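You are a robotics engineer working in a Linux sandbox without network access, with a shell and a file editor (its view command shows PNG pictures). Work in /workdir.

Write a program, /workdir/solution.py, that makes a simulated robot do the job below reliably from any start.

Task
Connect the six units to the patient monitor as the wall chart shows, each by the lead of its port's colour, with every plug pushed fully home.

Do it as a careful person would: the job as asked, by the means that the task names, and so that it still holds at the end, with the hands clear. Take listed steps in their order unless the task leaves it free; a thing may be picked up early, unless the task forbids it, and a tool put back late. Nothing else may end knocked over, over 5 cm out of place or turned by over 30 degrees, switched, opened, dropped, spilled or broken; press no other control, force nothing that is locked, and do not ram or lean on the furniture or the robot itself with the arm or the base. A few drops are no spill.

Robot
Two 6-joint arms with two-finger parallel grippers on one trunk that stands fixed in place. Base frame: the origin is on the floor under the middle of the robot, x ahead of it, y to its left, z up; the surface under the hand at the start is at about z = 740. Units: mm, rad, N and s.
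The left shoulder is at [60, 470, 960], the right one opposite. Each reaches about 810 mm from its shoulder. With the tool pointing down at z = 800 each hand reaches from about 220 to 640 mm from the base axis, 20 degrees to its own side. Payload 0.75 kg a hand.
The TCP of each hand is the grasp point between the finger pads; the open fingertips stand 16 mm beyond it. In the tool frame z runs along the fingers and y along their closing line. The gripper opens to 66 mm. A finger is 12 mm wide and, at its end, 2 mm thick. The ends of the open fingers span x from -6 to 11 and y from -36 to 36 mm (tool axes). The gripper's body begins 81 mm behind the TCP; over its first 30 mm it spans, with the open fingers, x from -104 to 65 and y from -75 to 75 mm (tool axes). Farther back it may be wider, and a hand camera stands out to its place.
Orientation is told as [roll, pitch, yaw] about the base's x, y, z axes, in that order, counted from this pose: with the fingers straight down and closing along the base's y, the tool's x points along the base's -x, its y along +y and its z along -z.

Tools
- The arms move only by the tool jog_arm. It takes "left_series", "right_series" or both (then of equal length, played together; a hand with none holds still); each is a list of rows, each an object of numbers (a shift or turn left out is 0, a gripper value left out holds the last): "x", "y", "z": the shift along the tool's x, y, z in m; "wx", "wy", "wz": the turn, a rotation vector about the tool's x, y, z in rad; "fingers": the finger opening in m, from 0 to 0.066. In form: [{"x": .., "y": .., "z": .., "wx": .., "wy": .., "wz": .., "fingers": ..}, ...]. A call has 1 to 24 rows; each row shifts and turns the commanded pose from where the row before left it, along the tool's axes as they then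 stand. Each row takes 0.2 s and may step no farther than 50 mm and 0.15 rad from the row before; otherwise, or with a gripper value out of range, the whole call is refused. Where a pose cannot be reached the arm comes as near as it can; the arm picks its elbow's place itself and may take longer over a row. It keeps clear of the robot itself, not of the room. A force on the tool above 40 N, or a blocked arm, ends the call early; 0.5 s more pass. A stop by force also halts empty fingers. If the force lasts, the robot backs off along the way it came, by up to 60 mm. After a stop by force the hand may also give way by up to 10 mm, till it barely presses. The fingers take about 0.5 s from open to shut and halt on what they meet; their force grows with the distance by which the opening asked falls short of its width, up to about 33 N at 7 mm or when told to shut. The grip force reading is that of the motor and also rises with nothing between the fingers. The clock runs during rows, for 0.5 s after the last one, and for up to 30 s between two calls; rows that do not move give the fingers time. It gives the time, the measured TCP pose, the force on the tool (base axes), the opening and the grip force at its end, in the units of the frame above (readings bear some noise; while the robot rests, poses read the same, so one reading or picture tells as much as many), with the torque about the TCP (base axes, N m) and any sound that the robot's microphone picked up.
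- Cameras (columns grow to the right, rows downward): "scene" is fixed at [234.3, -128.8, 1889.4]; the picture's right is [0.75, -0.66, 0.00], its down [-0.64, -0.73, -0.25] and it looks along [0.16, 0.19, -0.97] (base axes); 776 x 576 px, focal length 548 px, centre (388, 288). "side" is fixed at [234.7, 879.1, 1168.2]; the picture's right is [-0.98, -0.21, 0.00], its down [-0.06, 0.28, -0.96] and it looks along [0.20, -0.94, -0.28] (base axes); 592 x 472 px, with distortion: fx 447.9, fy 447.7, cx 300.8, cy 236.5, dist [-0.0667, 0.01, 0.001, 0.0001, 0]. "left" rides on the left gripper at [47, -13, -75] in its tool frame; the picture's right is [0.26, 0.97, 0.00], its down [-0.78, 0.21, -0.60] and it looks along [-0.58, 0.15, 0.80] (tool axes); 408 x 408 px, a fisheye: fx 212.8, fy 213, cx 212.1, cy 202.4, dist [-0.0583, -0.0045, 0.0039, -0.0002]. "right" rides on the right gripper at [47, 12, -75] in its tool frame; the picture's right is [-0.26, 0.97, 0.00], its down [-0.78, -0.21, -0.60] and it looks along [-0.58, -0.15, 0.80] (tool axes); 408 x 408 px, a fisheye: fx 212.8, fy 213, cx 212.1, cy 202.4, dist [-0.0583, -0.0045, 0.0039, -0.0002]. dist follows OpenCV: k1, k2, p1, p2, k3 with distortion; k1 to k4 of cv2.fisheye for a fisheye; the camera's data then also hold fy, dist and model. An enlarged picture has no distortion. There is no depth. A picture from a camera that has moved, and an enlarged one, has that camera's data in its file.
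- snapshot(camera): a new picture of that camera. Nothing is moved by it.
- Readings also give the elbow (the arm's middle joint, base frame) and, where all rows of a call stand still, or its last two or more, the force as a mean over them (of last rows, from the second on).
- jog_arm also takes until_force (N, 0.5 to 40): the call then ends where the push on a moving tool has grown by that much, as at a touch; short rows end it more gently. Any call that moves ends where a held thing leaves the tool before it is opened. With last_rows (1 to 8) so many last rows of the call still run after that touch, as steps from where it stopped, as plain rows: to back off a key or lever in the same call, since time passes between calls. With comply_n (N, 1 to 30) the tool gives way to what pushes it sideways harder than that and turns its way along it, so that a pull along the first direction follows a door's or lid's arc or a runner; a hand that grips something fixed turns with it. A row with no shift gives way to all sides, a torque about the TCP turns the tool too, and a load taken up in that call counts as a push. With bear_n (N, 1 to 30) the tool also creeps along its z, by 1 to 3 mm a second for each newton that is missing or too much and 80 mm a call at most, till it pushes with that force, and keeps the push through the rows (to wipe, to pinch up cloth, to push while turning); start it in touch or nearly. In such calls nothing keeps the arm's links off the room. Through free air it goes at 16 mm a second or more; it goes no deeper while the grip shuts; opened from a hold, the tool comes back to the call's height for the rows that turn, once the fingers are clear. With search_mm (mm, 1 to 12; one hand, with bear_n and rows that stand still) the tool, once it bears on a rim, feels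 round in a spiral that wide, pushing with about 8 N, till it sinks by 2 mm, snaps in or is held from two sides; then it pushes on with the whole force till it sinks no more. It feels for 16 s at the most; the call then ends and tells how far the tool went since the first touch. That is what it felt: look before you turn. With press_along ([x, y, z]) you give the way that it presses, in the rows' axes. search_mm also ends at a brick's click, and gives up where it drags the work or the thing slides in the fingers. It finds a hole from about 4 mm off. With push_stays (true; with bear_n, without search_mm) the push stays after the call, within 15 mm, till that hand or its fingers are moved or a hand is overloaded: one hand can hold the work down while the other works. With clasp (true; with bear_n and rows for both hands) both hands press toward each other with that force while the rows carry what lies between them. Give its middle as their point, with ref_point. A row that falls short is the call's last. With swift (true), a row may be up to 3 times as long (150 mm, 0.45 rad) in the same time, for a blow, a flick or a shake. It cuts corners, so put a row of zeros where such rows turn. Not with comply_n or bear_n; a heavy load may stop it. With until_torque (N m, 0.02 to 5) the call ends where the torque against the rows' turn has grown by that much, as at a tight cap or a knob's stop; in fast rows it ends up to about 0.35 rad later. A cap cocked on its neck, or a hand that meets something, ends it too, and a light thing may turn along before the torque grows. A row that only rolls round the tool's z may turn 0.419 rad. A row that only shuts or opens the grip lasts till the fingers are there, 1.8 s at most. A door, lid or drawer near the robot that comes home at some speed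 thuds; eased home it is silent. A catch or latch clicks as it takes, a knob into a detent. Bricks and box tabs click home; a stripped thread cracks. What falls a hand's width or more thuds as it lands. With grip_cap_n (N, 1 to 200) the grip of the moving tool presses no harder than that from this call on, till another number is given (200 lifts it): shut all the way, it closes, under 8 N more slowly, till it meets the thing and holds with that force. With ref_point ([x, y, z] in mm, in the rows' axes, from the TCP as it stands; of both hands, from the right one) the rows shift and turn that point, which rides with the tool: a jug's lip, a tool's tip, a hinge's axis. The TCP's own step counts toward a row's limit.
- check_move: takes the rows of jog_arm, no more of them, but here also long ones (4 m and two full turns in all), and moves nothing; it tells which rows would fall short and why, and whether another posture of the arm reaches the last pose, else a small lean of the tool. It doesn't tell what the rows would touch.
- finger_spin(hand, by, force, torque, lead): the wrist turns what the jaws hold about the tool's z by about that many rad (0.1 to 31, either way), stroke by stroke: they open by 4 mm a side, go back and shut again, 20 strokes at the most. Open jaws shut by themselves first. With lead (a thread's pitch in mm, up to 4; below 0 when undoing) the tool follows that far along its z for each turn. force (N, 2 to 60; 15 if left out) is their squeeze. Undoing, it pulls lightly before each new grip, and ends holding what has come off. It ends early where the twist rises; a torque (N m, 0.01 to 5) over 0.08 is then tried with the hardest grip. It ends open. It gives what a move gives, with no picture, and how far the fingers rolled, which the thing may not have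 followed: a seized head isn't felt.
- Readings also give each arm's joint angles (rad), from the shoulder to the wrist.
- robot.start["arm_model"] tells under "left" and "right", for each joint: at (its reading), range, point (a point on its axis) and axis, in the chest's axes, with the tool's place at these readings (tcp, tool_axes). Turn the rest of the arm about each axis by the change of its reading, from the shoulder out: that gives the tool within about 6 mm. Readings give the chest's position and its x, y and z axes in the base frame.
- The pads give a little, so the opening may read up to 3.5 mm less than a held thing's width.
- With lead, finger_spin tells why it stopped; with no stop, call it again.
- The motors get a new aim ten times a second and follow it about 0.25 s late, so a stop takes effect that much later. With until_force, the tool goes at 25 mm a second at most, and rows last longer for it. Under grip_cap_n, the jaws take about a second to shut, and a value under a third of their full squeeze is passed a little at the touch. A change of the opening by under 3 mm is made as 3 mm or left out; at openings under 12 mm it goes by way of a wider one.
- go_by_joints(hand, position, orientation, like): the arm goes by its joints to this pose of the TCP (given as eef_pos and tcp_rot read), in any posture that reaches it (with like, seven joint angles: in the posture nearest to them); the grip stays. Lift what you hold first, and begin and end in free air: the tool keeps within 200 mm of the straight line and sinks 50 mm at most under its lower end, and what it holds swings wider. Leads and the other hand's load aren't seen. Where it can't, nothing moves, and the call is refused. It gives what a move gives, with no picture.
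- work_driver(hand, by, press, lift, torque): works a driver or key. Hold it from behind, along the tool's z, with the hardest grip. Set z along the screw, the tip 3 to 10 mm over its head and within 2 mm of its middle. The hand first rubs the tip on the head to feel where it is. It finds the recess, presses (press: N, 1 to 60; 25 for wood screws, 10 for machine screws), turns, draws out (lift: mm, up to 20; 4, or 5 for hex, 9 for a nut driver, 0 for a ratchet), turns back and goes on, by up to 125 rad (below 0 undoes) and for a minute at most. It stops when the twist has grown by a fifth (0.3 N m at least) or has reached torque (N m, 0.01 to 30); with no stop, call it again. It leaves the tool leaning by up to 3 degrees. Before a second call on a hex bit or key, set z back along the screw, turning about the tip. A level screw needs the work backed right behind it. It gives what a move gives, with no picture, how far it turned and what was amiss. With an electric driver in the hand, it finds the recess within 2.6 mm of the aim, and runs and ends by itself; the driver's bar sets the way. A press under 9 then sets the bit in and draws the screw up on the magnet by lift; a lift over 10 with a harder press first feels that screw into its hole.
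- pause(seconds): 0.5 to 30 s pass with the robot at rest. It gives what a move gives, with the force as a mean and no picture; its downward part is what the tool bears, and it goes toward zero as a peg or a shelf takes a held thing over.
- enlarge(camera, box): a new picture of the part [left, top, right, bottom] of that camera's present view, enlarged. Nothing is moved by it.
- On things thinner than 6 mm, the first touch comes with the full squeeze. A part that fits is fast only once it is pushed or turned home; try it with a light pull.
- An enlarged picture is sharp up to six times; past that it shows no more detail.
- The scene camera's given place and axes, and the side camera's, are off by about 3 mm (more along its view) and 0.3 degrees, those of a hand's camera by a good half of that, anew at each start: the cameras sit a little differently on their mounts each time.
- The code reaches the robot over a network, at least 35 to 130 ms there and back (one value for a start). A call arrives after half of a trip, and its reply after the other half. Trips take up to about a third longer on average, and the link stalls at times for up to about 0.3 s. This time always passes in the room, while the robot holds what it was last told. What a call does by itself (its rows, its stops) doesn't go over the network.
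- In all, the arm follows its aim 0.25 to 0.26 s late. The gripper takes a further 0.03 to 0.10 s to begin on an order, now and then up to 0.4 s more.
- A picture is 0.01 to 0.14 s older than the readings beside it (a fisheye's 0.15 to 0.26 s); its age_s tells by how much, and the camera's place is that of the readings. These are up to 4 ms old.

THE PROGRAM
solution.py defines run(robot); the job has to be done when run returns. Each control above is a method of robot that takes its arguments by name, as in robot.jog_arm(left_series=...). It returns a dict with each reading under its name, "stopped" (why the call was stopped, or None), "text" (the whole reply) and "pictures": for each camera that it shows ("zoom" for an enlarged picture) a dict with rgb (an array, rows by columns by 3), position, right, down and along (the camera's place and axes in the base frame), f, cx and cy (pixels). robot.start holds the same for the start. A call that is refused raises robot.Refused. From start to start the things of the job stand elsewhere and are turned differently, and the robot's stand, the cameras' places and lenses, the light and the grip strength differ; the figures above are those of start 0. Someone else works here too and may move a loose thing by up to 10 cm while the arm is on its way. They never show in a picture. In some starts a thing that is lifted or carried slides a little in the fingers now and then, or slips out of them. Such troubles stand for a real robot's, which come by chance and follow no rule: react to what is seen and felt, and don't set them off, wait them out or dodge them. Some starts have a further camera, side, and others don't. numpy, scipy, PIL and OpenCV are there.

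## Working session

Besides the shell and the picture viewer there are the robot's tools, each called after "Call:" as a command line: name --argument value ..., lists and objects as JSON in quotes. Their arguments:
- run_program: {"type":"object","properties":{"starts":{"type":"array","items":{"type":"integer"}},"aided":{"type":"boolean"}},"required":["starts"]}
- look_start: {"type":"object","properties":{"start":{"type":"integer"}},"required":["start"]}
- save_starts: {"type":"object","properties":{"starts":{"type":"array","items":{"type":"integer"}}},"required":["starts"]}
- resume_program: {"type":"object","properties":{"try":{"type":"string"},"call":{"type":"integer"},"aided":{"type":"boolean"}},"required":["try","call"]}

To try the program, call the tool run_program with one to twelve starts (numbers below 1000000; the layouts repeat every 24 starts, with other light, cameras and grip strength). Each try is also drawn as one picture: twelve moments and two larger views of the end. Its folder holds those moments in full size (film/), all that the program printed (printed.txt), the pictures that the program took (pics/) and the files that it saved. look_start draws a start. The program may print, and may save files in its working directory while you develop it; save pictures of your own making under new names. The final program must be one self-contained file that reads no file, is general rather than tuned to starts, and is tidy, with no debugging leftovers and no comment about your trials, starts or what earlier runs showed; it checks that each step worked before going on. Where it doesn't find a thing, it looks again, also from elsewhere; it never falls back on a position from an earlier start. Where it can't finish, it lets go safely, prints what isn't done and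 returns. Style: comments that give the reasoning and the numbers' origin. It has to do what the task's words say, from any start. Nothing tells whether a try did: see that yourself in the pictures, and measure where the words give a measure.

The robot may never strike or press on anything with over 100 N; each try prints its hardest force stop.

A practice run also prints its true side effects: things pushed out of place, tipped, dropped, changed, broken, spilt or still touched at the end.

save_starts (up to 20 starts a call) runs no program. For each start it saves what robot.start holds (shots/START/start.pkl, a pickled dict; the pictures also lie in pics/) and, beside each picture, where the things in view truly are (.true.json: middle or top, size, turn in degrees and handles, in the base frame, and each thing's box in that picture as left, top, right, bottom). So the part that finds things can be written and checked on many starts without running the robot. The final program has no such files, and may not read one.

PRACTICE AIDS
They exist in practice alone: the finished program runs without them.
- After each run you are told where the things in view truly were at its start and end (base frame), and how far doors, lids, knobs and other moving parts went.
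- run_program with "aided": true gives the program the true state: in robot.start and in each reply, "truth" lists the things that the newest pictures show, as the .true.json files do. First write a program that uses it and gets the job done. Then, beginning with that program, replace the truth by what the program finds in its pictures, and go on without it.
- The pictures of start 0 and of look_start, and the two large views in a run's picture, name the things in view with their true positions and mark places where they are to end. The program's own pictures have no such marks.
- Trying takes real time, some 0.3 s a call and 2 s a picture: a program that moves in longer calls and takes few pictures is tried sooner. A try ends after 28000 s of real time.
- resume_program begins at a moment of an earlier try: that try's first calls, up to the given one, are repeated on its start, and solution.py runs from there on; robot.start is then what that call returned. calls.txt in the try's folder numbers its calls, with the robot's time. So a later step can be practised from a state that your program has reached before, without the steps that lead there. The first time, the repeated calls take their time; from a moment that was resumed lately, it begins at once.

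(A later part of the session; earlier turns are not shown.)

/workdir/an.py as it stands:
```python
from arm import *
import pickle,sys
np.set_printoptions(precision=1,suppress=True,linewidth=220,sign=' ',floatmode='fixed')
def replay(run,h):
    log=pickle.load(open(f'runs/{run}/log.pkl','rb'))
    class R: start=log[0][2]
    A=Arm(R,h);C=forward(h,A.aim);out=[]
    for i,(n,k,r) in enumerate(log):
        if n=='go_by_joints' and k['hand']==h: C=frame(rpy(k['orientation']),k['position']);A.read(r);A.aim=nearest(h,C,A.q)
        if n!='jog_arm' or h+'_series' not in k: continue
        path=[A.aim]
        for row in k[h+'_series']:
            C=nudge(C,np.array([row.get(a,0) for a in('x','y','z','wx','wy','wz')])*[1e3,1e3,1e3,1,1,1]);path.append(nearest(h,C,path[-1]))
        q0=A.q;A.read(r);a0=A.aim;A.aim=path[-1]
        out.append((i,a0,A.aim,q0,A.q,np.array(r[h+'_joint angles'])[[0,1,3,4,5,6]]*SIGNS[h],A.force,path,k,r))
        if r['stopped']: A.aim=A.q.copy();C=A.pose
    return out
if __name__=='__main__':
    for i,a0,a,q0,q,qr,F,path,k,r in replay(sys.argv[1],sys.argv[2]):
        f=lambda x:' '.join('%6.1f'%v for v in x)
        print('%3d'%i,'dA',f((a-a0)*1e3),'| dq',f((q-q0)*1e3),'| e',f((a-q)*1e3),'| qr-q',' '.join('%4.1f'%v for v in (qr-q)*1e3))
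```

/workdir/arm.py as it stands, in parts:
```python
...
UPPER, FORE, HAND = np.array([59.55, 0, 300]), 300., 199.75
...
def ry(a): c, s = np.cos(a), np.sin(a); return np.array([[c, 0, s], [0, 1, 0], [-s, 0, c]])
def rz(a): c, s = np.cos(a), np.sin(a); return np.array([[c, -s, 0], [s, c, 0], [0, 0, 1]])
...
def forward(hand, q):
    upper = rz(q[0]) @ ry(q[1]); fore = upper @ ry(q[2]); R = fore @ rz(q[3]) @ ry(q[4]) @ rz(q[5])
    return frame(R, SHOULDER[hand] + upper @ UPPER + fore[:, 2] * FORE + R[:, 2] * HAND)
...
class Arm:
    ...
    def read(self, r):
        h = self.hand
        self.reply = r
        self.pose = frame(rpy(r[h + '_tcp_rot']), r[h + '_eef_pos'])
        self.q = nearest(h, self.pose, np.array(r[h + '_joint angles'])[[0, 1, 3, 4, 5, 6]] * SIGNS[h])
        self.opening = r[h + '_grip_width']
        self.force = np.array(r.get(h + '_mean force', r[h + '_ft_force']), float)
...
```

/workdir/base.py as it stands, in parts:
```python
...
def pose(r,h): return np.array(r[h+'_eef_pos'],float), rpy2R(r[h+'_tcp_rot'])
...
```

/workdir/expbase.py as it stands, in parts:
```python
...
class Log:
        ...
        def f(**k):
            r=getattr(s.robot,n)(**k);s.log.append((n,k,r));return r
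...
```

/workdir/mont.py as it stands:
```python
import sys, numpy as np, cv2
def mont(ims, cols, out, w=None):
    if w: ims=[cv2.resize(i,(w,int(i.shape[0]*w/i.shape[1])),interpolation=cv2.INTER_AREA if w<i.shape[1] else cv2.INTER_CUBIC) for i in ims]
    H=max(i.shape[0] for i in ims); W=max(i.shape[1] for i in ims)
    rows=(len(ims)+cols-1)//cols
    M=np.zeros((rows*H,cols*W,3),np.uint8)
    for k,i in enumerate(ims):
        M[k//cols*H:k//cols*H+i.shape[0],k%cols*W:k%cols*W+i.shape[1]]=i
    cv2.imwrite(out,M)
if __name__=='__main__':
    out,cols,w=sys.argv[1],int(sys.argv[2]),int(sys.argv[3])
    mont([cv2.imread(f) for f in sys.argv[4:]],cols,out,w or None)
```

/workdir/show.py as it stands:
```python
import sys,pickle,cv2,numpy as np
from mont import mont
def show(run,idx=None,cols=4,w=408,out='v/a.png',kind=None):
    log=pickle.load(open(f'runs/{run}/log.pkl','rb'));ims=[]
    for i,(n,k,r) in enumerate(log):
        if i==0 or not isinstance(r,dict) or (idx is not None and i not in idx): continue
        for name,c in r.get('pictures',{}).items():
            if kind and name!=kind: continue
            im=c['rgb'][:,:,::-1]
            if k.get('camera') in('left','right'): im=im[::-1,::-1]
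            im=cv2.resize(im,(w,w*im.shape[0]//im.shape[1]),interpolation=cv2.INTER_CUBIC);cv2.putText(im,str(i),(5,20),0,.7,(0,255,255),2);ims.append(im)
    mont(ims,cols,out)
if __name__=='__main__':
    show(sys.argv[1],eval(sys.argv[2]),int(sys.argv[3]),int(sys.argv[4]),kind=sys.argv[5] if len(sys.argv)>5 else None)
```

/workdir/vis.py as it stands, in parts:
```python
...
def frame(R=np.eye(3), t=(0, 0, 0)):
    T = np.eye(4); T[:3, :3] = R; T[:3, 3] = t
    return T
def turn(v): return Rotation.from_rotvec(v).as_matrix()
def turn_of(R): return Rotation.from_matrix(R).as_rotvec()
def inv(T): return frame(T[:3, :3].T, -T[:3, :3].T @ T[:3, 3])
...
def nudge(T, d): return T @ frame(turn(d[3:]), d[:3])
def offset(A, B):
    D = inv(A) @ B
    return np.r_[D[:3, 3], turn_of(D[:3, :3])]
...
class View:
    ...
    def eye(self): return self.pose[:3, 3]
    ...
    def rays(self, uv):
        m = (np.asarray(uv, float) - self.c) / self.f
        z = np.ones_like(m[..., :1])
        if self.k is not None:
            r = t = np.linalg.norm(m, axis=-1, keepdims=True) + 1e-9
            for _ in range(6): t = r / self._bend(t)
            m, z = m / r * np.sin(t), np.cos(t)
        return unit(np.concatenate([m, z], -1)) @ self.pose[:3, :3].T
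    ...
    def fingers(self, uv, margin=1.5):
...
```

Call:
run_program --starts '[0,3,8]' --aided true

```text
start 0: the program ran to its end; ended at 140 s after 117 calls; force stops 0; side effects: none; picture: runs/011_start0/film.png
truly, at the start (base frame, mm): red lead middle [367.0, 210.0, 743.0]; red plug middle [372.0, 341.0, 747.0], turned -7.0 degrees; red plug middle [417.0, 335.0, 747.0], turned -7.0 degrees; blue lead middle [457.0, 209.0, 744.0]; blue plug middle [462.0, 339.0, 747.0], turned -21.0 degrees; blue plug middle [505.0, 323.0, 747.0], turned -21.0 degrees; yellow lead middle [385.0, 20.0, 743.0]; yellow plug middle [348.0, 116.0, 747.0], turned 8.0 degrees; yellow plug middle [394.0, 123.0, 747.0], turned 8.0 degrees; orange lead middle [486.0, 119.0, 743.0]; orange plug middle [439.0, 27.0, 747.0], turned 166.0 degrees; orange plug middle [483.0, 16.0, 747.0], turned 166.0 degrees; green lead middle [263.0, -135.0, 743.0]; green plug middle [282.0, -263.0, 747.0], turned -161.0 degrees; green plug middle [325.0, -248.0, 747.0], turned -161.0 degrees; black lead middle [415.0, -226.0, 743.0]
truly, at the end (base frame, mm): red lead middle [367.0, 210.0, 743.0]; red plug middle [372.0, 341.0, 747.0], turned -7.0 degrees; red plug middle [417.0, 335.0, 747.0], turned -7.0 degrees; blue lead middle [457.0, 209.0, 744.0]; blue plug middle [462.0, 339.0, 747.0], turned -21.0 degrees; blue plug middle [505.0, 323.0, 747.0], turned -21.0 degrees; yellow lead middle [385.0, 20.0, 743.0]; yellow plug middle [348.0, 116.0, 747.0], turned 8.0 degrees; yellow plug middle [394.0, 123.0, 747.0], turned 8.0 degrees; orange lead middle [486.0, 119.0, 743.0]; orange plug middle [439.0, 27.0, 747.0], turned 166.0 degrees; orange plug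 middle [483.0, 16.0, 747.0], turned 166.0 degrees; green lead middle [263.0, -135.0, 743.0]; green plug middle [282.0, -263.0, 747.0], turned -161.0 degrees; green plug middle [325.0, -248.0, 747.0], turned -161.0 degrees; black lead middle [415.0, -226.0, 743.0]
20 True
15 False

start 3: the program ran to its end; ended at 134 s after 117 calls; force stops 0; side effects: none; picture: runs/011_start3/film.png
truly, at the start (base frame, mm): red lead middle [441.0, 317.0, 743.0]; red plug middle [392.0, 451.0, 747.0], turned 11.0 degrees; red plug middle [437.0, 460.0, 747.0], turned 11.0 degrees; blue lead middle [474.0, 179.0, 751.0]; blue plug middle [409.0, 266.0, 747.0], turned 25.0 degrees; blue plug middle [451.0, 285.0, 747.0], turned 25.0 degrees; yellow lead middle [246.0, -64.0, 743.0]; yellow plug middle [277.0, 34.0, 747.0], turned -30.0 degrees; yellow plug middle [317.0, 11.0, 747.0], turned -30.0 degrees; orange lead middle [406.0, 131.0, 743.0]; orange plug middle [398.0, 28.0, 747.0], turned -171.0 degrees; orange plug middle [443.0, 35.0, 747.0], turned -171.0 degrees; green lead middle [254.0, -237.0, 743.0]; green plug middle [212.0, -360.0, 747.0], turned 171.0 degrees; green plug middle [258.0, -367.0, 747.0], turned 171.0 degrees; black lead middle [409.0, -137.0, 743.0]
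truly, at the end (base frame, mm): red lead middle [441.0, 317.0, 743.0]; red plug middle [392.0, 451.0, 747.0], turned 11.0 degrees; red plug middle [437.0, 460.0, 747.0], turned 11.0 degrees; blue lead middle [474.0, 179.0, 751.0]; blue plug middle [409.0, 266.0, 747.0], turned 25.0 degrees; blue plug middle [451.0, 285.0, 747.0], turned 25.0 degrees; yellow lead middle [246.0, -64.0, 743.0]; yellow plug middle [277.0, 34.0, 747.0], turned -30.0 degrees; yellow plug middle [317.0, 11.0, 747.0], turned -30.0 degrees; orange lead middle [406.0, 131.0, 743.0]; orange plug middle [398.0, 28.0, 747.0], turned -171.0 degrees; orange plug middle [443.0, 35.0, 747.0], turned -171.0 degrees; green lead middle [254.0, -237.0, 743.0]; green plug middle [212.0, -360.0, 747.0], turned 171.0 degrees; green plug middle [258.0, -367.0, 747.0], turned 171.0 degrees; black lead middle [409.0, -137.0, 743.0]
20 True
15 False

start 8: the program ran to its end; ended at 132 s after 117 calls; force stops 0; side effects: none; picture: runs/011_start8/film.png
truly, at the start (base frame, mm): red lead middle [319.0, 350.0, 743.0]; red plug middle [263.0, 481.0, 747.0], turned 14.0 degrees; red plug middle [308.0, 492.0, 747.0], turned 14.0 degrees; blue lead middle [436.0, 211.0, 743.0]; blue plug middle [372.0, 321.0, 747.0], turned 20.0 degrees; blue plug middle [415.0, 337.0, 747.0], turned 20.0 degrees; yellow lead middle [377.0, -96.0, 743.0]; yellow plug middle [299.0, -28.0, 747.0], turned 36.0 degrees; yellow plug middle [336.0, -1.0, 747.0], turned 36.0 degrees; orange lead middle [476.0, 124.0, 745.0]; orange plug middle [419.0, 41.0, 747.0], turned 152.0 degrees; orange plug middle [459.0, 20.0, 747.0], turned 152.0 degrees; green lead middle [327.0, -215.0, 743.0]; green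 plug middle [324.0, -345.0, 747.0], turned -171.0 degrees; green plug middle [370.0, -337.0, 747.0], turned -171.0 degrees; black lead middle [511.0, -160.0, 787.0]
truly, at the end (base frame, mm): red lead middle [319.0, 350.0, 743.0]; red plug middle [263.0, 481.0, 747.0], turned 14.0 degrees; red plug middle [308.0, 492.0, 747.0], turned 14.0 degrees; blue lead middle [436.0, 211.0, 743.0]; blue plug middle [372.0, 321.0, 747.0], turned 20.0 degrees; blue plug middle [415.0, 337.0, 747.0], turned 20.0 degrees; yellow lead middle [377.0, -96.0, 743.0]; yellow plug middle [299.0, -28.0, 747.0], turned 36.0 degrees; yellow plug middle [336.0, -1.0, 747.0], turned 36.0 degrees; orange lead middle [476.0, 124.0, 745.0]; orange plug middle [419.0, 41.0, 747.0], turned 152.0 degrees; orange plug middle [459.0, 20.0, 747.0], turned 152.0 degrees; green lead middle [327.0, -215.0, 743.0]; green plug middle [324.0, -345.0, 747.0], turned -171.0 degrees; green plug middle [370.0, -337.0, 747.0], turned -171.0 degrees; black lead middle [511.0, -160.0, 787.0]
20 True
15 False
```

```bash
cd /workdir && python3 show.py 011_start3 "range(0,200,4)" 7 280; python3 -c "
import pickle
log=pickle.load(open('runs/011_start3/log.pkl','rb'))
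print([ (i,n) for i,(n,k,r) in enumerate(log)][:12]);r=log[4][2];print(r.keys());print(r['truth'] if not isinstance(r['truth'],dict) else r['truth'].keys())" | cut -c1-1500
```

```text
[(0, 'start'), (1, 'go_by_joints'), (2, 'go_by_joints'), (3, 'jog_arm'), (4, 'snapshot'), (5, 'jog_arm'), (6, 'snapshot'), (7, 'jog_arm'), (8, 'snapshot'), (9, 'jog_arm'), (10, 'snapshot'), (11, 'jog_arm')]
dict_keys(['stopped', 'text', 'taken', 'truth', 'pictures'])
[{'name': 'red lead', 'centre': [441.0, 317.0, 743.0], 'corners': [[396.0, 429.0, 747.0], [442.0, 215.0, 742.0], [478.0, 220.0, 742.0], [441.0, 438.0, 747.0]], 'top_z': 747.0}, {'name': 'red plug', 'centre': [392.0, 451.0, 747.0], 'size': [18.0, 14.0, 49.0], 'yaw': 11.0, 'tilt': 90, 'foot_top_z': [740.0, 754.0]}, {'name': 'red plug', 'centre': [437.0, 460.0, 747.0], 'size': [18.0, 14.0, 49.0], 'yaw': 11.0, 'tilt': 90, 'foot_top_z': [740.0, 754.0]}, {'name': 'blue lead', 'centre': [474.0, 179.0, 751.0], 'corners': [[418.0, 245.0, 747.0], [425.0, 122.0, 745.0], [522.0, 140.0, 769.0], [529.0, 232.0, 742.0]], 'top_z': 769.0}, {'name': 'blue plug', 'centre': [409.0, 266.0, 747.0], 'size': [18.0, 14.0, 49.0], 'yaw': 25.0, 'tilt': 90, 'foot_top_z': [740.0, 754.0]}, {'name': 'blue plug', 'centre': [451.0, 285.0, 747.0], 'size': [18.0, 14.0, 49.0], 'yaw': 25.0, 'tilt': 90, 'foot_top_z': [740.0, 754.0]}, {'name': 'yellow lead', 'centre': [246.0, -64.0, 743.0], 'corners': [[204.0, -100.0, 742.0], [231.0, -118.0, 742.0], [300.0, -17.0, 747.0], [260.0, 6.0, 747.0]], 'top_z': 747.0}, {'name': 'yellow plug', 'centre': [277.0, 34.0, 747.0], 'size': [18.0, 14.0, 70.0], 'yaw': -30.0, 'tilt': 90, 'foot_top_z': [740.0, 754.0]}, {'name': 'yellow plug', 'centre': [317.0, 11.0, 747.0], 'size': [18.0, 14.0, 70.0], 'yaw': -30.0, 'tilt': 90, 'foot_top_z':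 [740.0, 754.0]}, {'name': 'orange lead', 'centre': [406.0, 131.0, 743.0], 'corners': [[382.0, 178.0, 742.0], [393.0, 61.0, 747.0], [438.0, 67.0, 747
```

View /workdir/v/a.png

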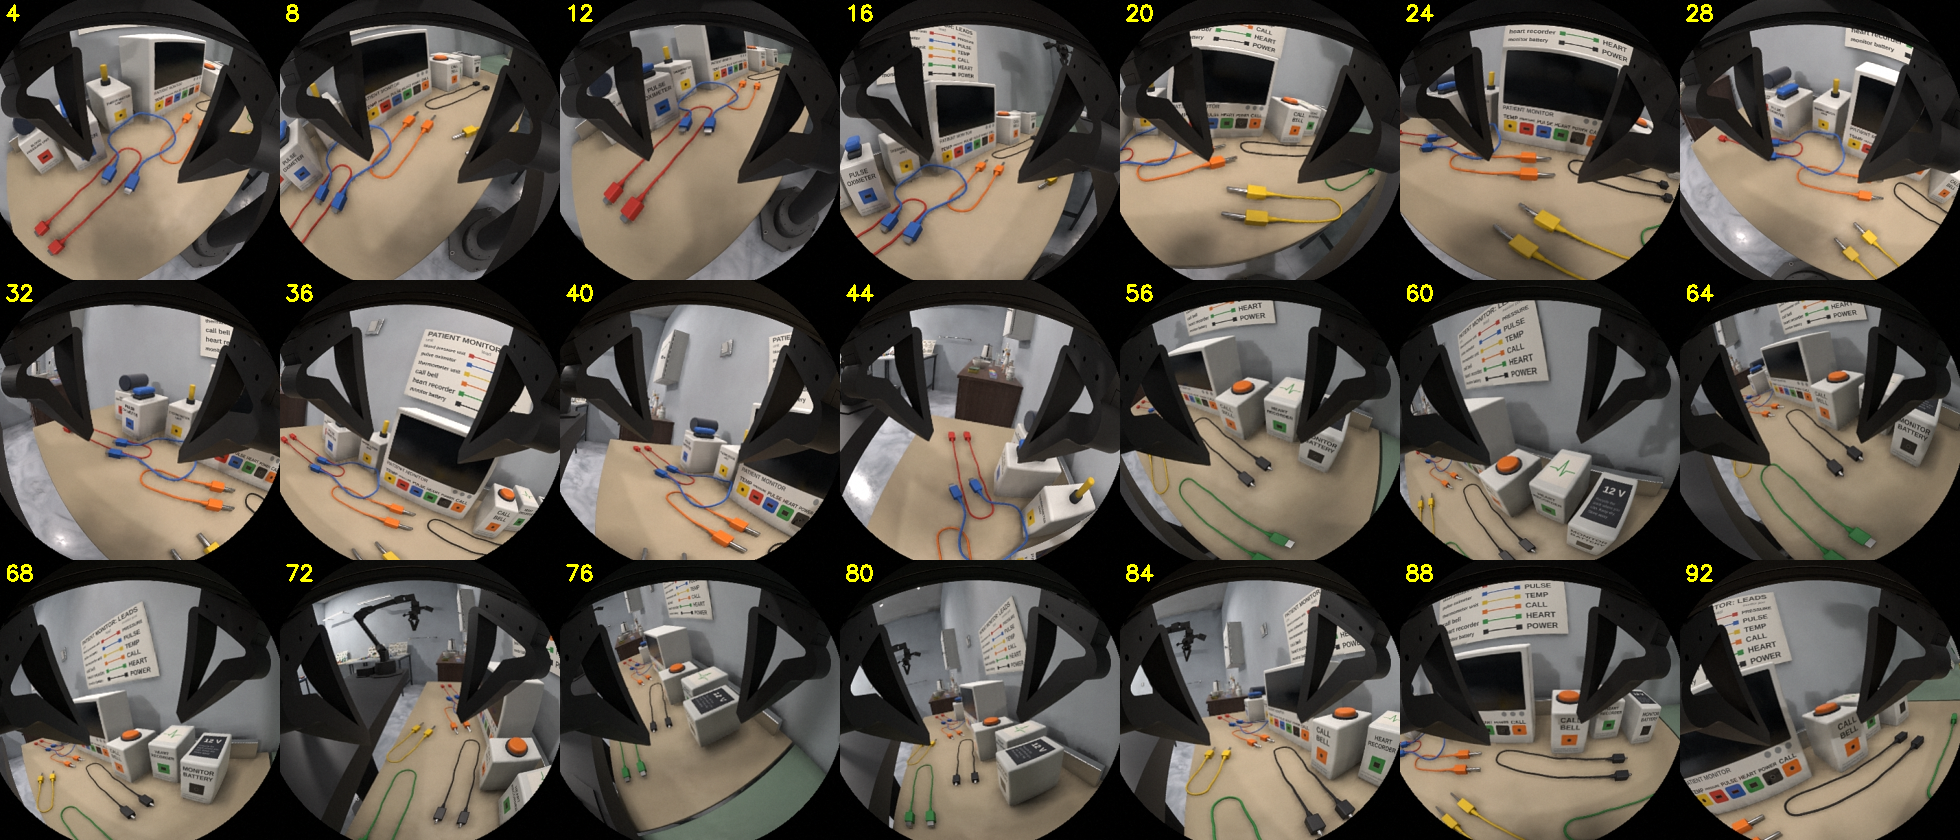

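```bash
cd /workdir && cat > ba.py <<'EOF'
from an import *
import scipy.sparse as sp, scipy.sparse.linalg as spl
def skew(v):
    S=np.zeros(v.shape[:-1]+(3,3));S[...,0,1]=-v[...,2];S[...,0,2]=v[...,1];S[...,1,2]=-v[...,0];return S-np.swapaxes(S,-1,-2)
def load(run):
    log=pickle.load(open(f'runs/{run}/log.pkl','rb'))
    class R: start=log[0][2]
    A={h:Arm(R,h) for h in('left','right')};V=[]
    for h in A:
        v=View(R.start['pictures'][h],A[h].mount,66);v.h=h;v.q=A[h].q;v.read=A[h].pose;v.dq=np.zeros(6);V.append(v)
    for i,(n,k,r) in enumerate(log):
        if 'left_eef_pos' in r:
            for a in A.values(): a.prev=a.q;a.read(r)
        if n=='snapshot':
            h=k['camera'];v=View(r['pictures'][h],A[h].mount,66);v.h=h;v.q=A[h].q;v.read=A[h].pose;v.dq=A[h].q-A[h].prev;V.append(v)
    return V
def solve(run):
    V=load(run);sift=cv2.SIFT_create(1500,contrastThreshold=.02);g=np.stack(np.meshgrid(np.arange(408),np.arange(408)),-1);masks={}
    for v in V:
        if v.h not in masks:
            mx=np.max([w.rgb.mean(-1) for w in V if w.h==v.h],0);masks[v.h]=cv2.erode(((cv2.blur(mx,(3,3))>120)&~v.fingers(g,3)).astype(np.uint8),np.ones((9,9)))
        k,d=sift.detectAndCompute(cv2.cvtColor(v.rgb.astype(np.uint8),cv2.COLOR_RGB2GRAY),masks[v.h])
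        v.uv=np.array([p.pt for p in k])-.25;d=np.sqrt(d/d.sum(1,keepdims=True));v.d=d;v.m=v.rays(v.uv)@v.pose[:3,:3];v.p0=v.pose.copy()
    par={}
    def find(a):
        while par.setdefault(a,a)!=a: a=par[a]
        return a
    for i,a in enumerate(V):
        for j,b in enumerate(V[:i]):
            S=a.d@b.d.T;k=S.argmax(1);s=np.sort(S,1);ok=((1-s[:,-1])<.62*(1-s[:,-2]))&(S.argmax(0)[k]==np.arange(len(k)))&(a.m[:,2]>.3)&(b.m[k,2]>.3)
            I=np.nonzero(ok)[0]
            if len(I)<14: continue
            E,m=cv2.findEssentialMat(a.m[I,:2]/a.m[I,2:],b.m[k[I],:2]/b.m[k[I],2:],np.eye(3),cv2.RANSAC,.999,.005)
            if m is None or m.sum()<12: continue
            for x in I[m.ravel()>0]: par[find((i,x))]=find((j,k[x]))
    tr={}
    for a in list(par): tr.setdefault(find(a),[]).append(a)
    tr=[t for t in tr.values() if len(t)>=3 and len({a for a,_ in t})==len(t)]
    ci=np.array([a for t in tr for a,_ in t]);pi=np.array([n for n,t in enumerate(tr) for _ in t]);M=np.array([V[a].m[x] for t in tr for a,x in t])
    n=len(V);P=np.array([v.pose for v in V]);P0=P.copy()
    d=np.einsum('nij,nj->ni',P[ci,:3,:3],M);X=np.zeros((len(tr),3));np.add.at(X,pi,P[ci,:3,3]+d*400);X/=np.bincount(pi)[:,None]
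    lam=1.
    for it in range(70):
        scale=max(.002,.1*.88**it)
        Y=np.einsum('nji,nj->ni',P[ci,:3,:3],X[pi]-P[ci,:3,3]);L=np.linalg.norm(Y,axis=1,keepdims=True);u=Y/L;r=u-M
        w=1/np.sqrt(1+(r*r).sum(1)/scale**2)/max(.002,scale/3)
        D=(np.eye(3)-u[:,:,None]*u[:,None])/L[:,:,None]*w[:,None,None]
        Jc=np.concatenate([-D,D@skew(Y)],2);Jp=D@np.swapaxes(P[ci,:3,:3],1,2)
        rows=np.arange(len(ci)*3).reshape(-1,3,1)
        J=sp.csr_matrix((np.r_[Jc.ravel(),Jp.ravel()],(np.r_[np.broadcast_to(rows,Jc.shape).ravel(),np.broadcast_to(rows,Jp.shape).ravel()],np.r_[np.broadcast_to(ci[:,None,None]*6+np.arange(6),Jc.shape).ravel(),np.broadcast_to(6*n+pi[:,None,None]*3+np.arange(3),Jp.shape).ravel()])))
        W=np.r_[np.tile([1/8**2]*3+[1/.15**2]*3,n),np.full(3*len(tr),1/100**2)];e=np.r_[np.concatenate([offset(a,b) for a,b in zip(P0,P)]),np.zeros(3*len(tr))]
        H=(J.T@J+sp.diags(W)).tocsr();gr=J.T@(r*w[:,None]).ravel()+W*e
        B=np.zeros((len(tr),3,3));np.add.at(B,pi,np.swapaxes(Jp,1,2)@Jp);Bi=sp.block_diag(np.linalg.inv(B+np.eye(3)/100**2),format='csr');C=H[:6*n,6*n:]
        Hs=H[:6*n,:6*n].toarray()-(C@Bi@C.T).toarray();dc=-np.linalg.solve(Hs,gr[:6*n]-C@(Bi@gr[6*n:]));dp=-Bi@(gr[6*n:]+C.T@dc)
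        P=np.array([nudge(p,x) for p,x in zip(P,dc.reshape(-1,6))]);X+=dp.reshape(-1,3)
    res=np.linalg.norm(r,axis=1)*213;cnt=np.bincount(ci,res<1,n)
    print(run,len(tr),np.median(res),cnt.astype(int))
    pickle.dump([dict(h=v.h,q=v.q,dq=v.dq,read=v.read,mount=v.mount,cam=p,n=c,pic=v.p0) for v,p,c in zip(V,P,cnt)],open(f'v/ba_{run}.pkl','wb'))
if __name__=='__main__':
    for r in sys.argv[1:]: solve(r)
EOF
time python3 ba.py 011_start0 011_start3 011_start8
cat > t9.py <<'EOF'
from an import *
for run in sys.argv[1:]:
  for d in pickle.load(open(f'v/ba_{run}.pkl','rb')):
    if d['n']<25: continue
    T=d['cam']@inv(d['mount']);R=d['read'];f=lambda x,p='%6.1f':' '.join(p%v for v in x)
    print(d['h'][0],'%3d'%d['n'],f(d['q'],'%5.2f'),'| dp',f(T[:3,3]-R[:3,3]),'| rot',f(np.degrees(turn_of(T[:3,:3]@R[:3,:3].T))),'| tool',f(offset(R,T)*[1,1,1,57.3,57.3,57.3]))
EOF
python3 t9.py 011_start0
```

```text
011_start0 1477 0.26427333859589003 [  45   61   50   59   53   40   63  140  126   51   45   39   49   50   82   83   66   61  178  107  111   81   56   75  105  105  111   86  129  107  125  132   30  189  158   34  135   87   90  136  129   97  168
  230  172  172  109  150  231  210   64  113  158   90   61  145   87]
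011_start3 1407 0.2706762621219456 [  50   60   46   75   66   47   68  109   84   61   37   45   34   49   66   78   58   48  126   71   77   67   29   45   62   81   65  107  133  142  146  112   18  191  197   54  119   96  103  163  150  139  168
  168  111  101   81  105  132  160   36   97  106   63   72  133   89]
011_start8 1188 0.2672331385850237 [  21   56   42   60   60   43   56  103   93   42   44   40   51   45   62   75   59   26  119  112   75   44    9   93   80   91   41   56   88  131   78   77   17  177  176   59   86   78   95  168  151   99  130
  147  104   75   54   64  132  155   36   48  105   48   51  134   64]
l  45 -0.87  0.06  1.35 -0.00  1.75 -0.86 | dp    2.1    7.7    0.3 | rot    0.8    2.7    2.2 | tool   -2.0    7.7   -0.3   -0.7    2.7   -2.2
r  61  1.07  0.41  0.85  0.00  1.90  1.06 | dp    0.0    3.3   -0.5 | rot   -1.3   -1.6    6.6 | tool   -0.0    3.3    0.5    1.3   -1.7   -6.6
l  50 -0.50  0.01  2.11 -0.03  0.89  0.45 | dp    0.8    3.2   -0.5 | rot   -0.2    2.8    2.7 | tool    2.2    2.5    0.3    2.1    1.6   -2.9
l  59 -0.83 -0.03  2.11 -0.18  0.90  0.27 | dp    0.7    4.5   -6.1 | rot    0.3    2.0    2.5 | tool    4.4    3.7    4.9    1.0    1.0   -2.9
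l  53 -0.89  0.11  2.11  0.08  0.76  0.15 | dp    3.0    6.1   -2.4 | rot    0.4    2.2    3.1 | tool    4.4    5.2    2.3    1.3    1.7   -3.2
l  40 -0.37 -0.19  2.69 -0.19  0.40  0.52 | dp    2.0    1.5   -2.2 | rot   -1.0    2.8    2.7 | tool    0.1    2.4    2.3    1.8    1.5   -3.2
l  63 -0.27 -0.08  2.55 -0.05  0.40  0.83 | dp    0.3   -0.6   -1.8 | rot   -1.0    2.7    3.2 | tool   -0.3   -0.3    1.9    2.2    1.1   -3.5
l 140  0.02 -0.17  2.49 -0.85  0.60  1.68 | dp    1.0   -5.7    1.3 | rot   -2.7    2.5    1.9 | tool   -5.3   -2.2    1.6    2.0   -0.7   -3.6
l 126 -0.59 -0.08  2.50 -1.03  0.21  1.51 | dp    1.3   -1.9    0.1 | rot   -2.1    3.3    1.6 | tool   -1.9    0.3    1.2    2.2   -0.1   -3.6
l  51 -1.00  0.33  1.50 -0.04  0.92  0.43 | dp    2.1    6.6   -0.7 | rot    0.8    3.1    2.5 | tool    6.1    3.2   -1.1    1.9    1.7   -3.2
l  45 -1.14  0.28  2.01  0.27  0.40 -0.72 | dp    5.5   10.6   -0.4 | rot    1.0    2.5    3.3 | tool    1.7   11.7   -1.9   -0.9    2.2   -3.6
l  39 -0.97  0.41  1.80  0.27  0.72 -1.08 | dp    2.0    9.8   -0.6 | rot    0.6    2.2    3.4 | tool   -1.1   10.0    0.3   -1.4    2.0   -3.3
l  49 -1.21  0.51  1.61  0.47  0.89 -1.42 | dp    3.7   12.1    0.3 | rot    0.5    1.5    3.5 | tool   -2.8   12.3    0.7   -1.7    1.5   -3.1
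l  50 -1.12  0.45  1.79  0.36  1.11 -1.54 | dp    0.2    9.1    2.5 | rot    1.0    1.0    3.6 | tool   -2.6    9.0    0.3   -2.2    1.5   -2.9
l  82 -1.03  0.27  1.64  0.13  1.20 -1.28 | dp    1.2    8.3   -2.4 | rot    1.0    1.9    3.4 | tool   -2.5    7.9    2.8   -1.8    1.7   -3.2
l  83 -1.00  0.45  1.53  0.20  1.12 -1.61 | dp   -0.7    9.7   -0.3 | rot    0.7    2.0    3.2 | tool   -4.2    8.7    0.7   -2.2    1.3   -2.9
l  66 -1.17  0.34  1.75  0.47  1.23 -1.84 | dp    1.0    9.4    1.8 | rot    0.7    1.0    3.7 | tool   -5.2    7.9    1.4   -2.6    0.9   -2.8
l  61 -0.83  0.04  1.88  0.40  1.41 -2.14 | dp   -3.7    5.0   -0.8 | rot    0.5    1.2    3.5 | tool   -2.7    5.3    2.0   -2.6   -0.1   -2.6
l 178 -1.33  0.37  1.59  0.81  1.13 -1.86 | dp    4.0   12.0   -2.0 | rot   -0.3    0.9    3.8 | tool   -3.9   11.5    4.2   -2.5    0.5   -3.0
l 107 -1.15  0.65  1.13  0.62  1.56 -1.93 | dp   -1.7    9.4    0.1 | rot    0.1    0.8    3.4 | tool   -4.0    8.3    2.8   -2.5    0.5   -2.3
l 111 -1.28  0.85  1.01  0.69  1.76 -2.12 | dp   -0.9    9.1    1.9 | rot    0.2    0.1    3.4 | tool   -5.3    6.9    3.4   -2.7    0.1   -2.1
l  81 -1.22  0.72  0.96  0.33  1.88 -2.33 | dp   -1.5    7.5    4.1 | rot    1.1    0.9    3.0 | tool   -7.3    4.6   -0.2   -2.6   -0.5   -2.0
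l  56 -0.82  0.44  1.37  0.33  1.52 -2.18 | dp   -4.2    5.6    0.4 | rot    0.4    1.5    3.3 | tool   -4.2    5.5    1.1   -2.6   -0.1   -2.5
l  75  0.33 -0.37  2.28 -0.21  1.31  1.18 | dp    1.8   -6.2   -1.5 | rot   -1.9    2.2    2.4 | tool   -5.3   -2.7    2.8    2.5   -0.2   -2.8
l 105  0.29  0.01  2.44 -0.64  0.73  1.80 | dp    2.7   -6.6    2.1 | rot   -2.5    2.4    2.3 | tool   -7.2   -1.2    0.9    2.1   -1.0   -3.4
l 105  0.64 -0.23  2.40 -0.70  1.45  2.25 | dp    3.9   -6.7    4.9 | rot   -2.5    2.1    1.5 | tool   -8.7    2.3    1.8    0.7   -2.1   -2.8
l 111  0.57  0.22  2.26 -0.96  1.07  2.38 | dp    5.0   -4.7    5.6 | rot   -3.0    1.8    1.6 | tool   -8.5    2.6    0.7    0.8   -2.0   -3.1
r  86  0.48 -0.22  2.30  0.09  0.91 -0.31 | dp   -3.3    1.7    0.4 | rot   -3.0   -2.0    8.6 | tool    1.3    3.5   -0.5    2.1    0.8   -9.0
r 129  0.52 -0.19  2.36  0.28  0.69 -0.42 | dp   -4.9    1.3   -0.2 | rot   -3.1   -2.9    8.5 | tool    2.7    4.3   -0.3    1.2    0.9   -9.4
r 107  0.29 -0.13  2.13  0.36  0.73 -0.72 | dp   -5.9    2.4   -2.0 | rot   -4.5   -2.8    7.7 | tool    3.2    5.8    0.7    0.8    1.3   -9.2
r 125  0.22 -0.26  2.42  0.30  0.82 -1.01 | dp   -4.5    0.6   -0.7 | rot   -3.0   -2.1    8.6 | tool    1.9    4.2    0.3    0.8    1.8   -9.2
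r 132  0.45 -0.22  2.45  0.35  0.77 -0.75 | dp   -4.1    0.2   -0.9 | rot   -2.3   -2.8    8.7 | tool    2.4    3.4    0.7    1.1    1.5   -9.2
r  30  0.00 -0.16  2.65  0.57  0.31 -1.10 | dp   -6.4    5.7    0.7 | rot   -4.2   -0.7    9.1 | tool    1.6    8.2   -2.0   -0.1    1.0  -10.0
r 189  0.15 -0.56  2.67  0.88  0.61 -1.33 | dp   -7.5    2.6   -4.7 | rot   -5.4   -3.8    6.8 | tool    5.5    7.3    1.4    0.1    1.6   -9.4
r 158  0.15 -0.14  2.31  0.64  0.87 -1.60 | dp   -7.2    0.5   -3.3 | rot   -3.1   -3.5    7.8 | tool    2.5    7.2    2.2   -0.4    2.1   -8.8
r  34  0.34 -0.13  2.09  0.50  1.24 -1.78 | dp   -2.5   -1.8   -2.8 | rot   -1.3   -3.4    7.7 | tool    1.9    3.0    2.2   -1.1    2.5   -8.1
r 135  0.15 -0.27  2.35  0.27  1.00 -1.49 | dp   -3.9   -0.1   -0.8 | rot   -2.7   -2.0    8.6 | tool    0.6    3.9    0.6    0.1    2.3   -8.9
r  87 -0.30 -0.11  2.01  0.22  1.38 -1.56 | dp   -5.5    1.6   -1.2 | rot   -2.2   -0.9    8.0 | tool    0.8    5.5    1.8   -0.0    2.8   -7.9
r  90 -0.31 -0.10  2.26  0.47  0.97 -1.76 | dp   -7.7    3.3   -1.1 | rot   -3.4   -1.4    8.3 | tool    0.3    8.4    0.8   -0.7    2.3   -8.8
r 136 -0.44 -0.06  2.19  0.71  1.38 -2.12 | dp   -8.7    3.2   -5.8 | rot   -2.6   -3.5    6.9 | tool    2.7    8.8    5.9   -1.8    2.4   -7.6
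r 129 -0.25 -0.06  2.38  0.91  1.10 -2.30 | dp   -8.8    3.7   -4.5 | rot   -2.9   -3.8    7.1 | tool    0.6    9.6    4.4   -2.2    1.8   -8.1
r  97  0.49 -0.10  2.57  1.49  0.57 -2.20 | dp   -9.5    1.2   -4.7 | rot   -2.9   -5.3    7.3 | tool    3.5    9.8    2.4   -1.3    1.4   -9.2
r 168  1.07 -0.04  2.19  2.65 -0.61 -2.29 | dp   -5.1    2.0    0.5 | rot   -4.6   -3.2    7.8 | tool    2.5    4.3   -2.1    1.1   -0.5   -9.5
r 230  1.16  0.25  1.83  2.49 -0.86 -1.82 | dp   -5.3    3.8    1.8 | rot   -5.2   -2.2    7.4 | tool    2.6    4.7   -4.0    0.8   -1.5   -9.2
r 172  1.08  0.42  1.74  2.24 -0.93 -1.40 | dp   -6.6    6.3    3.1 | rot   -6.1   -1.0    6.9 | tool    3.3    5.4   -7.2   -0.1   -1.9   -9.0
r 172  1.23  0.63  1.48  2.18 -1.17 -1.00 | dp   -6.6    7.2    4.7 | rot   -6.3   -0.6    6.0 | tool    2.8    4.8   -9.4   -1.1   -2.0   -8.4
r 109  1.13  0.73  0.92  2.72 -1.67 -1.38 | dp   -4.1    3.9    2.2 | rot   -3.8    0.3    6.6 | tool    4.1    0.4   -4.5    0.1   -2.6   -7.2
r 150  1.20 -0.09  2.23 -0.81  0.93  1.73 | dp   -3.3    7.4    1.7 | rot   -4.9   -1.7    7.7 | tool    1.9    7.3   -3.5   -0.9   -1.8   -9.1
r 231  1.07  0.11  2.20 -1.00  0.58  1.66 | dp   -7.1    7.8    1.8 | rot   -5.1   -2.3    7.9 | tool    3.2    9.2   -4.6   -0.7   -1.1   -9.6
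r 210  1.16  0.26  1.82 -0.64  0.86  1.31 | dp   -5.4    5.8    2.0 | rot   -4.6   -2.3    7.8 | tool    2.2    6.6   -4.1    0.1   -1.7   -9.2
r  64  1.25  0.48  1.45 -0.29  1.25  1.23 | dp   -1.8    3.4    2.2 | rot   -2.6   -1.3    8.2 | tool    0.7    3.3   -2.9    0.8   -2.1   -8.4
r 113  1.13  0.73  0.92 -0.42  1.67  1.76 | dp   -3.4    5.1    3.1 | rot   -3.1    0.2    7.1 | tool    3.8    1.7   -5.5   -0.7   -2.3   -7.3
r 158  1.08  0.45  1.73 -0.91  0.94  1.74 | dp   -6.5    8.7    3.0 | rot   -5.5   -0.8    7.4 | tool    3.4    7.7   -7.5   -0.9   -1.8   -9.0
r  90  0.73 -0.36  2.70 -0.60  0.41  0.93 | dp   -4.5    7.7    1.6 | rot   -4.7   -1.9    8.4 | tool    0.9    8.6   -2.6    0.3   -0.7   -9.7
r  61  0.95  0.16  2.05 -0.15  0.74  0.60 | dp   -3.4    3.0    1.5 | rot   -2.6   -2.1    8.9 | tool    1.4    4.2   -1.9    1.3   -0.8   -9.4
r 145  1.12  0.02  2.04 -0.35  0.55  0.68 | dp   -5.5    2.5   -0.3 | rot   -3.6   -4.6    7.8 | tool    2.5    5.5   -0.9    0.5   -0.8   -9.7
r  87  0.86  0.16  2.10 -0.20  0.75 -0.01 | dp   -2.8    2.9    2.3 | rot   -2.7   -1.4    9.0 | tool   -1.2    3.6   -2.8    1.6    0.1   -9.4
real	4m47.687s
user	8m2.556s
sys	0m1.225s
```

```bash
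cd /workdir && cat > t10.py <<'EOF'
from an import *
from scipy.optimize import least_squares
def grav(h,q):
    # lever of gravity about each joint
    up=rz(q[0])@ry(q[1]);fo=up@ry(q[2]);R4=fo@rz(q[3]);R=R4@ry(q[4])@rz(q[5]);e=up@UPPER;w=e+fo[:,2]*FORE;c=w+R[:,2]*90-R[:,0]*10
    ax=[np.array([0,0,1.]),up[:,1],up[:,1],fo[:,2],R4[:,1],R[:,2]];o=[0*e,0*e,e,w,w,w]
    M=[(.8,e*.7,1),(.75,e+fo[:,2]*160,2),(1.0,c,5)]
    return np.array([sum(m*np.cross(p-o[j],[0,0,-9.81])@ax[j] for m,p,l in M if l>=j)/1e3 for j in range(6)])
f=lambda x,p='%6.1f':' '.join(p%v for v in x)
if __name__=='__main__':
 for run in sys.argv[1:]:
  D=[d for d in pickle.load(open(f'v/ba_{run}.pkl','rb')) if d['n']>40]
  for d in D: d['g']=grav(d['h'],d['q'])
  for name,use in(('offs',[1,0,0,0]),('offs+flex',[1,1,0,0]),('offs+flex+back',[1,1,1,0]),('+sin',[1,1,1,1])):
    def res(x):
        G=frame(turn(x[3:6]),x[:3]);out=[]
        for d in D:
            p=x[7:][(d['h']=='right')*42:][:42];q=d['q']
            qq=q+p[:6]+use[1]*p[6:12]*d['g']+use[2]*p[12:18]*np.sign(d['dq'])+use[3]*(p[24:30]*np.sin(q)+p[30:36]*np.cos(q))
            T=G@nudge(forward(d['h'],qq)@d['mount'],p[18:24]);C=d['cam'].copy();C[:3,3]=(C[:3,3]-[300,0,950])*(1+x[6])+[300,0,950]
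            out.append(offset(T,C)*[1,1,1,400,400,400])
        pr=np.tile(np.r_[[.06]*6,[.02]*6,[.01]*6,[2]*3,[.004]*3,[.02]*12,[1]*6],2)
        return np.r_[np.concatenate(out),x[7:]/pr*1.5,x[:7]/[30,30,30,.05,.05,.05,.02]]
    o=least_squares(res,np.zeros(7+84),loss='soft_l1',f_scale=2,x_scale='jac',max_nfev=8);r=o.fun[:6*len(D)].reshape(-1,6)
    print(run,name,'med',f(np.median(np.abs(r),0)*1.48*[1,1,1,.143,.143,.143],'%5.2f'),'G',f(o.x[:7]*[1,1,1,57,57,57,100]))
    for k in(0,1):
        p=o.x[7+42*k:][:42];print('    ',f(np.degrees(p[:6])),'| flex',f(p[6:12]*1e3),'| back',f(p[12:18]*1e3),'| mount',f(p[18:24]*[1,1,1,57,57,57],'%5.1f'))
EOF
time OMP_NUM_THREADS=1 python3 t10.py 011_start0 011_start3 011_start8
```

```text
011_start0 offs med  0.97  1.08  0.94  0.35  0.26  0.19 G    0.3   -0.1    0.3   -0.2    0.1   -0.4    1.1
        0.8    0.4   -0.1   -1.5    2.6   -1.5 | flex   -0.0    0.0    0.0    0.0   -0.0    0.0 | back    0.0    0.0    0.0    0.0    0.0    0.0 | mount   1.4   3.2  -0.8   0.0   0.6  -0.9
        1.2   -0.0    0.3   -2.8   -0.5   -5.3 | flex   -0.0    0.0    0.0   -0.0   -0.0   -0.0 | back    0.0   -0.0    0.0   -0.0    0.0   -0.0 | mount  -0.8  -1.0  -3.9   0.2   0.6  -0.8
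011_start0 offs+flex med  0.91  0.87  0.91  0.30  0.26  0.24 G    0.6   -0.1    0.2   -0.1    0.1   -0.3    1.1
        0.8    0.4   -0.1   -1.4    2.6   -1.5 | flex    0.0   -0.1   -0.5   12.9    3.5   -1.5 | back   -0.0    0.0   -0.0    0.0   -0.0    0.0 | mount   1.3   2.9  -0.5  -0.0   0.6  -0.8
        1.2   -0.0    0.2   -2.9   -0.5   -5.3 | flex    0.0   -0.2    0.9    5.8    1.9   -0.9 | back   -0.0   -0.0    0.0    0.0   -0.0   -0.0 | mount  -0.7  -0.9  -3.9   0.2   0.6  -0.9
011_start0 offs+flex+back med  1.97  1.42  2.33  0.20  0.30  0.27 G   -0.2    0.4    0.7   -0.1   -0.0   -0.0    0.5
        0.6    0.2    0.1   -1.1    1.3   -1.0 | flex   -0.0    0.2    0.6   -1.1  -10.0    1.1 | back   -0.8   -0.8   -0.0    1.3    0.2    2.5 | mount   0.2   3.7   1.2   0.2   0.5  -0.7
        0.7    0.0    0.1   -2.3   -0.2   -5.6 | flex    0.0    0.0    0.6   -0.7    1.9   -2.8 | back    0.4   -0.1   -0.3   -0.8    0.8    1.2 | mount   0.9  -0.7  -2.0  -0.0   0.9  -1.3
011_start0 +sin med  1.29  1.03  1.51  0.24  0.32  0.17 G    0.2   -0.3    0.8   -0.0    0.0   -0.0    0.5
        0.3    0.2    0.0   -0.8    0.9   -1.0 | flex   -0.0    0.1    0.1    3.2   -8.2    0.7 | back   -0.5   -0.8   -0.4   -1.6   -0.6   -0.4 | mount   0.9   3.0   0.6   0.1   0.6  -0.7
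        0.5   -0.0    0.1   -1.8   -0.2   -4.5 | flex    0.0    0.0    0.6  -17.9   -1.6    4.1 | back   -0.5   -0.7   -0.3    0.4    0.6    1.3 | mount   0.1   0.1  -1.3  -0.0   0.9  -1.7
011_start3 offs med  1.17  1.09  1.05  0.43  0.34  0.42 G   -1.7   -1.1   -1.1    0.1    0.0   -0.2   -0.2
       -0.6   -0.1   -0.1    3.6   -0.2    0.0 | flex    0.0    0.0    0.0   -0.0    0.0   -0.0 | back   -0.0   -0.0   -0.0    0.0    0.0   -0.0 | mount   1.0   0.1  -0.3   0.4  -0.0  -0.3
       -0.3   -0.0    0.0    4.3   -3.6   -1.2 | flex   -0.0   -0.0   -0.0   -0.0   -0.0   -0.0 | back   -0.0   -0.0    0.0   -0.0   -0.0   -0.0 | mount   1.1   1.0   0.6  -0.1   0.5  -0.5
011_start3 offs+flex med  1.20  1.07  0.73  0.42  0.28  0.38 G   -1.5   -1.0   -0.9    0.1    0.0   -0.2   -0.2
       -0.6    0.0   -0.0    3.6   -0.2    0.1 | flex    0.0   -0.2   -0.5   15.0    4.0    6.6 | back   -0.0   -0.0   -0.0    0.0    0.0    0.0 | mount   0.9   0.2   0.1   0.3  -0.1  -0.2
       -0.3   -0.1    0.0    4.1   -3.5   -1.2 | flex    0.0    0.4    0.3   -5.6   -4.3    0.4 | back    0.0   -0.0   -0.0   -0.0    0.0   -0.0 | mount   1.1   1.3   0.3  -0.1   0.5  -0.5
011_start3 offs+flex+back med  1.18  1.05  0.99  0.47  0.25  0.26 G   -1.4   -1.0   -1.0    0.1   -0.0   -0.2   -0.1
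       -0.6    0.1   -0.0    3.7   -0.2    0.3 | flex    0.0   -0.3   -0.4    8.2    4.3    7.8 | back    1.1   -0.1   -0.3    4.3   -0.1    0.3 | mount   1.1   0.1  -0.2   0.2  -0.2  -0.1
       -0.2   -0.1    0.0    3.9   -3.5   -1.0 | flex    0.0    0.3    0.1   -6.0   -4.2    0.3 | back    0.7   -0.1    0.6   -1.1   -1.7    0.4 | mount   0.9   1.1   0.4  -0.2   0.5  -0.5
011_start3 +sin med  1.19  1.02  1.29  0.50  0.36  0.34 G   -0.7   -0.7   -0.7    0.1   -0.0   -0.1   -0.1
       -0.3    0.0   -0.0    1.8   -0.1    0.3 | flex    0.0   -0.0   -0.3   -3.2    2.7    3.9 | back    0.5    0.1   -0.4   -2.5   -0.4    0.9 | mount   0.6   0.1  -0.0   0.2  -0.3   0.0
       -0.1   -0.0    0.0    2.3   -2.0   -0.6 | flex    0.0    0.1    0.0   19.2    6.5   -1.1 | back    1.2   -0.2    0.1   -2.2    0.4    2.7 | mount   0.2   0.4  -0.0  -0.0   0.3  -0.4
011_start8 offs med  2.12  1.33  1.34  0.17  0.17  0.17 G   -2.0    0.9   -1.8   -0.2   -0.1   -0.1   -0.1
        2.4   -0.6    0.3   -8.6   -1.3   -0.3 | flex    0.0   -0.0    0.0   -0.0   -0.0   -0.0 | back    0.0   -0.0   -0.0   -0.0    0.0    0.0 | mount  -0.9   0.9   2.3   0.1   0.2   2.4
       -0.2   -0.2    0.2   -0.8   -0.8    1.1 | flex    0.0   -0.0   -0.0   -0.0    0.0   -0.0 | back    0.0   -0.0   -0.0    0.0   -0.0   -0.0 | mount  -1.6  -1.2  -2.2   0.1  -0.5   0.8
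011_start8 offs+flex med  1.69  1.01  1.83  0.16  0.21  0.16 G   -1.6    0.9   -1.9   -0.2   -0.1   -0.1   -0.1
        2.7   -0.3    0.3   -8.7   -1.2   -0.4 | flex    0.0   -0.8    1.3  -14.0   -0.9   -2.6 | back    0.0   -0.0   -0.0    0.0   -0.0   -0.0 | mount  -1.1   0.9   2.5  -0.2  -0.4   1.4
       -0.2   -0.1    0.1   -0.8   -0.8    1.1 | flex   -0.0   -0.4    0.6    1.6   -2.8    0.7 | back   -0.0   -0.0    0.0   -0.0   -0.0    0.0 | mount  -1.5  -1.3  -2.4   0.0  -0.5   0.8
011_start8 offs+flex+back med  2.16  1.63  1.70  0.32  0.27  0.29 G   -1.2    1.1   -1.4   -0.1   -0.0   -0.1   -0.2
        1.7   -0.3    0.0   -7.4   -1.2   -1.5 | flex    0.0   -0.6    0.3   15.2   -3.0   -6.4 | back   -2.3    0.6   -0.2    2.8   -0.8   -0.5 | mount   0.4   0.2   1.9  -0.1   0.4   0.3
       -0.2   -0.1    0.1   -0.4   -0.6    0.9 | flex    0.0   -0.3    0.4    3.1   -3.8    0.2 | back   -0.2    0.0   -0.2   -0.1    1.3   -1.5 | mount  -0.6  -1.3  -2.0  -0.1  -0.5   0.6
011_start8 +sin med  1.77  1.47  1.52  0.58  0.28  0.82 G   -1.2    0.9   -0.9   -0.1   -0.1   -0.1   -0.1
        0.8   -0.1    0.1   -4.0   -0.5   -0.1 | flex   -0.0   -0.3    0.3   15.9    2.6    0.9 | back   -1.1   -0.0    0.0    4.8   -2.0   -8.6 | mount   0.3  -0.1   1.0  -0.1   0.1   0.3
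       -0.1   -0.0    0.1   -0.2   -0.3    0.7 | flex   -0.0   -0.2    0.3    4.3   -3.1   -1.8 | back   -0.2    0.2   -0.2    0.2    1.5   -1.8 | mount  -0.1  -1.0  -1.6  -0.1  -0.4   0.4
real	1m13.287s
user	1m13.059s
sys	0m0.121s
```

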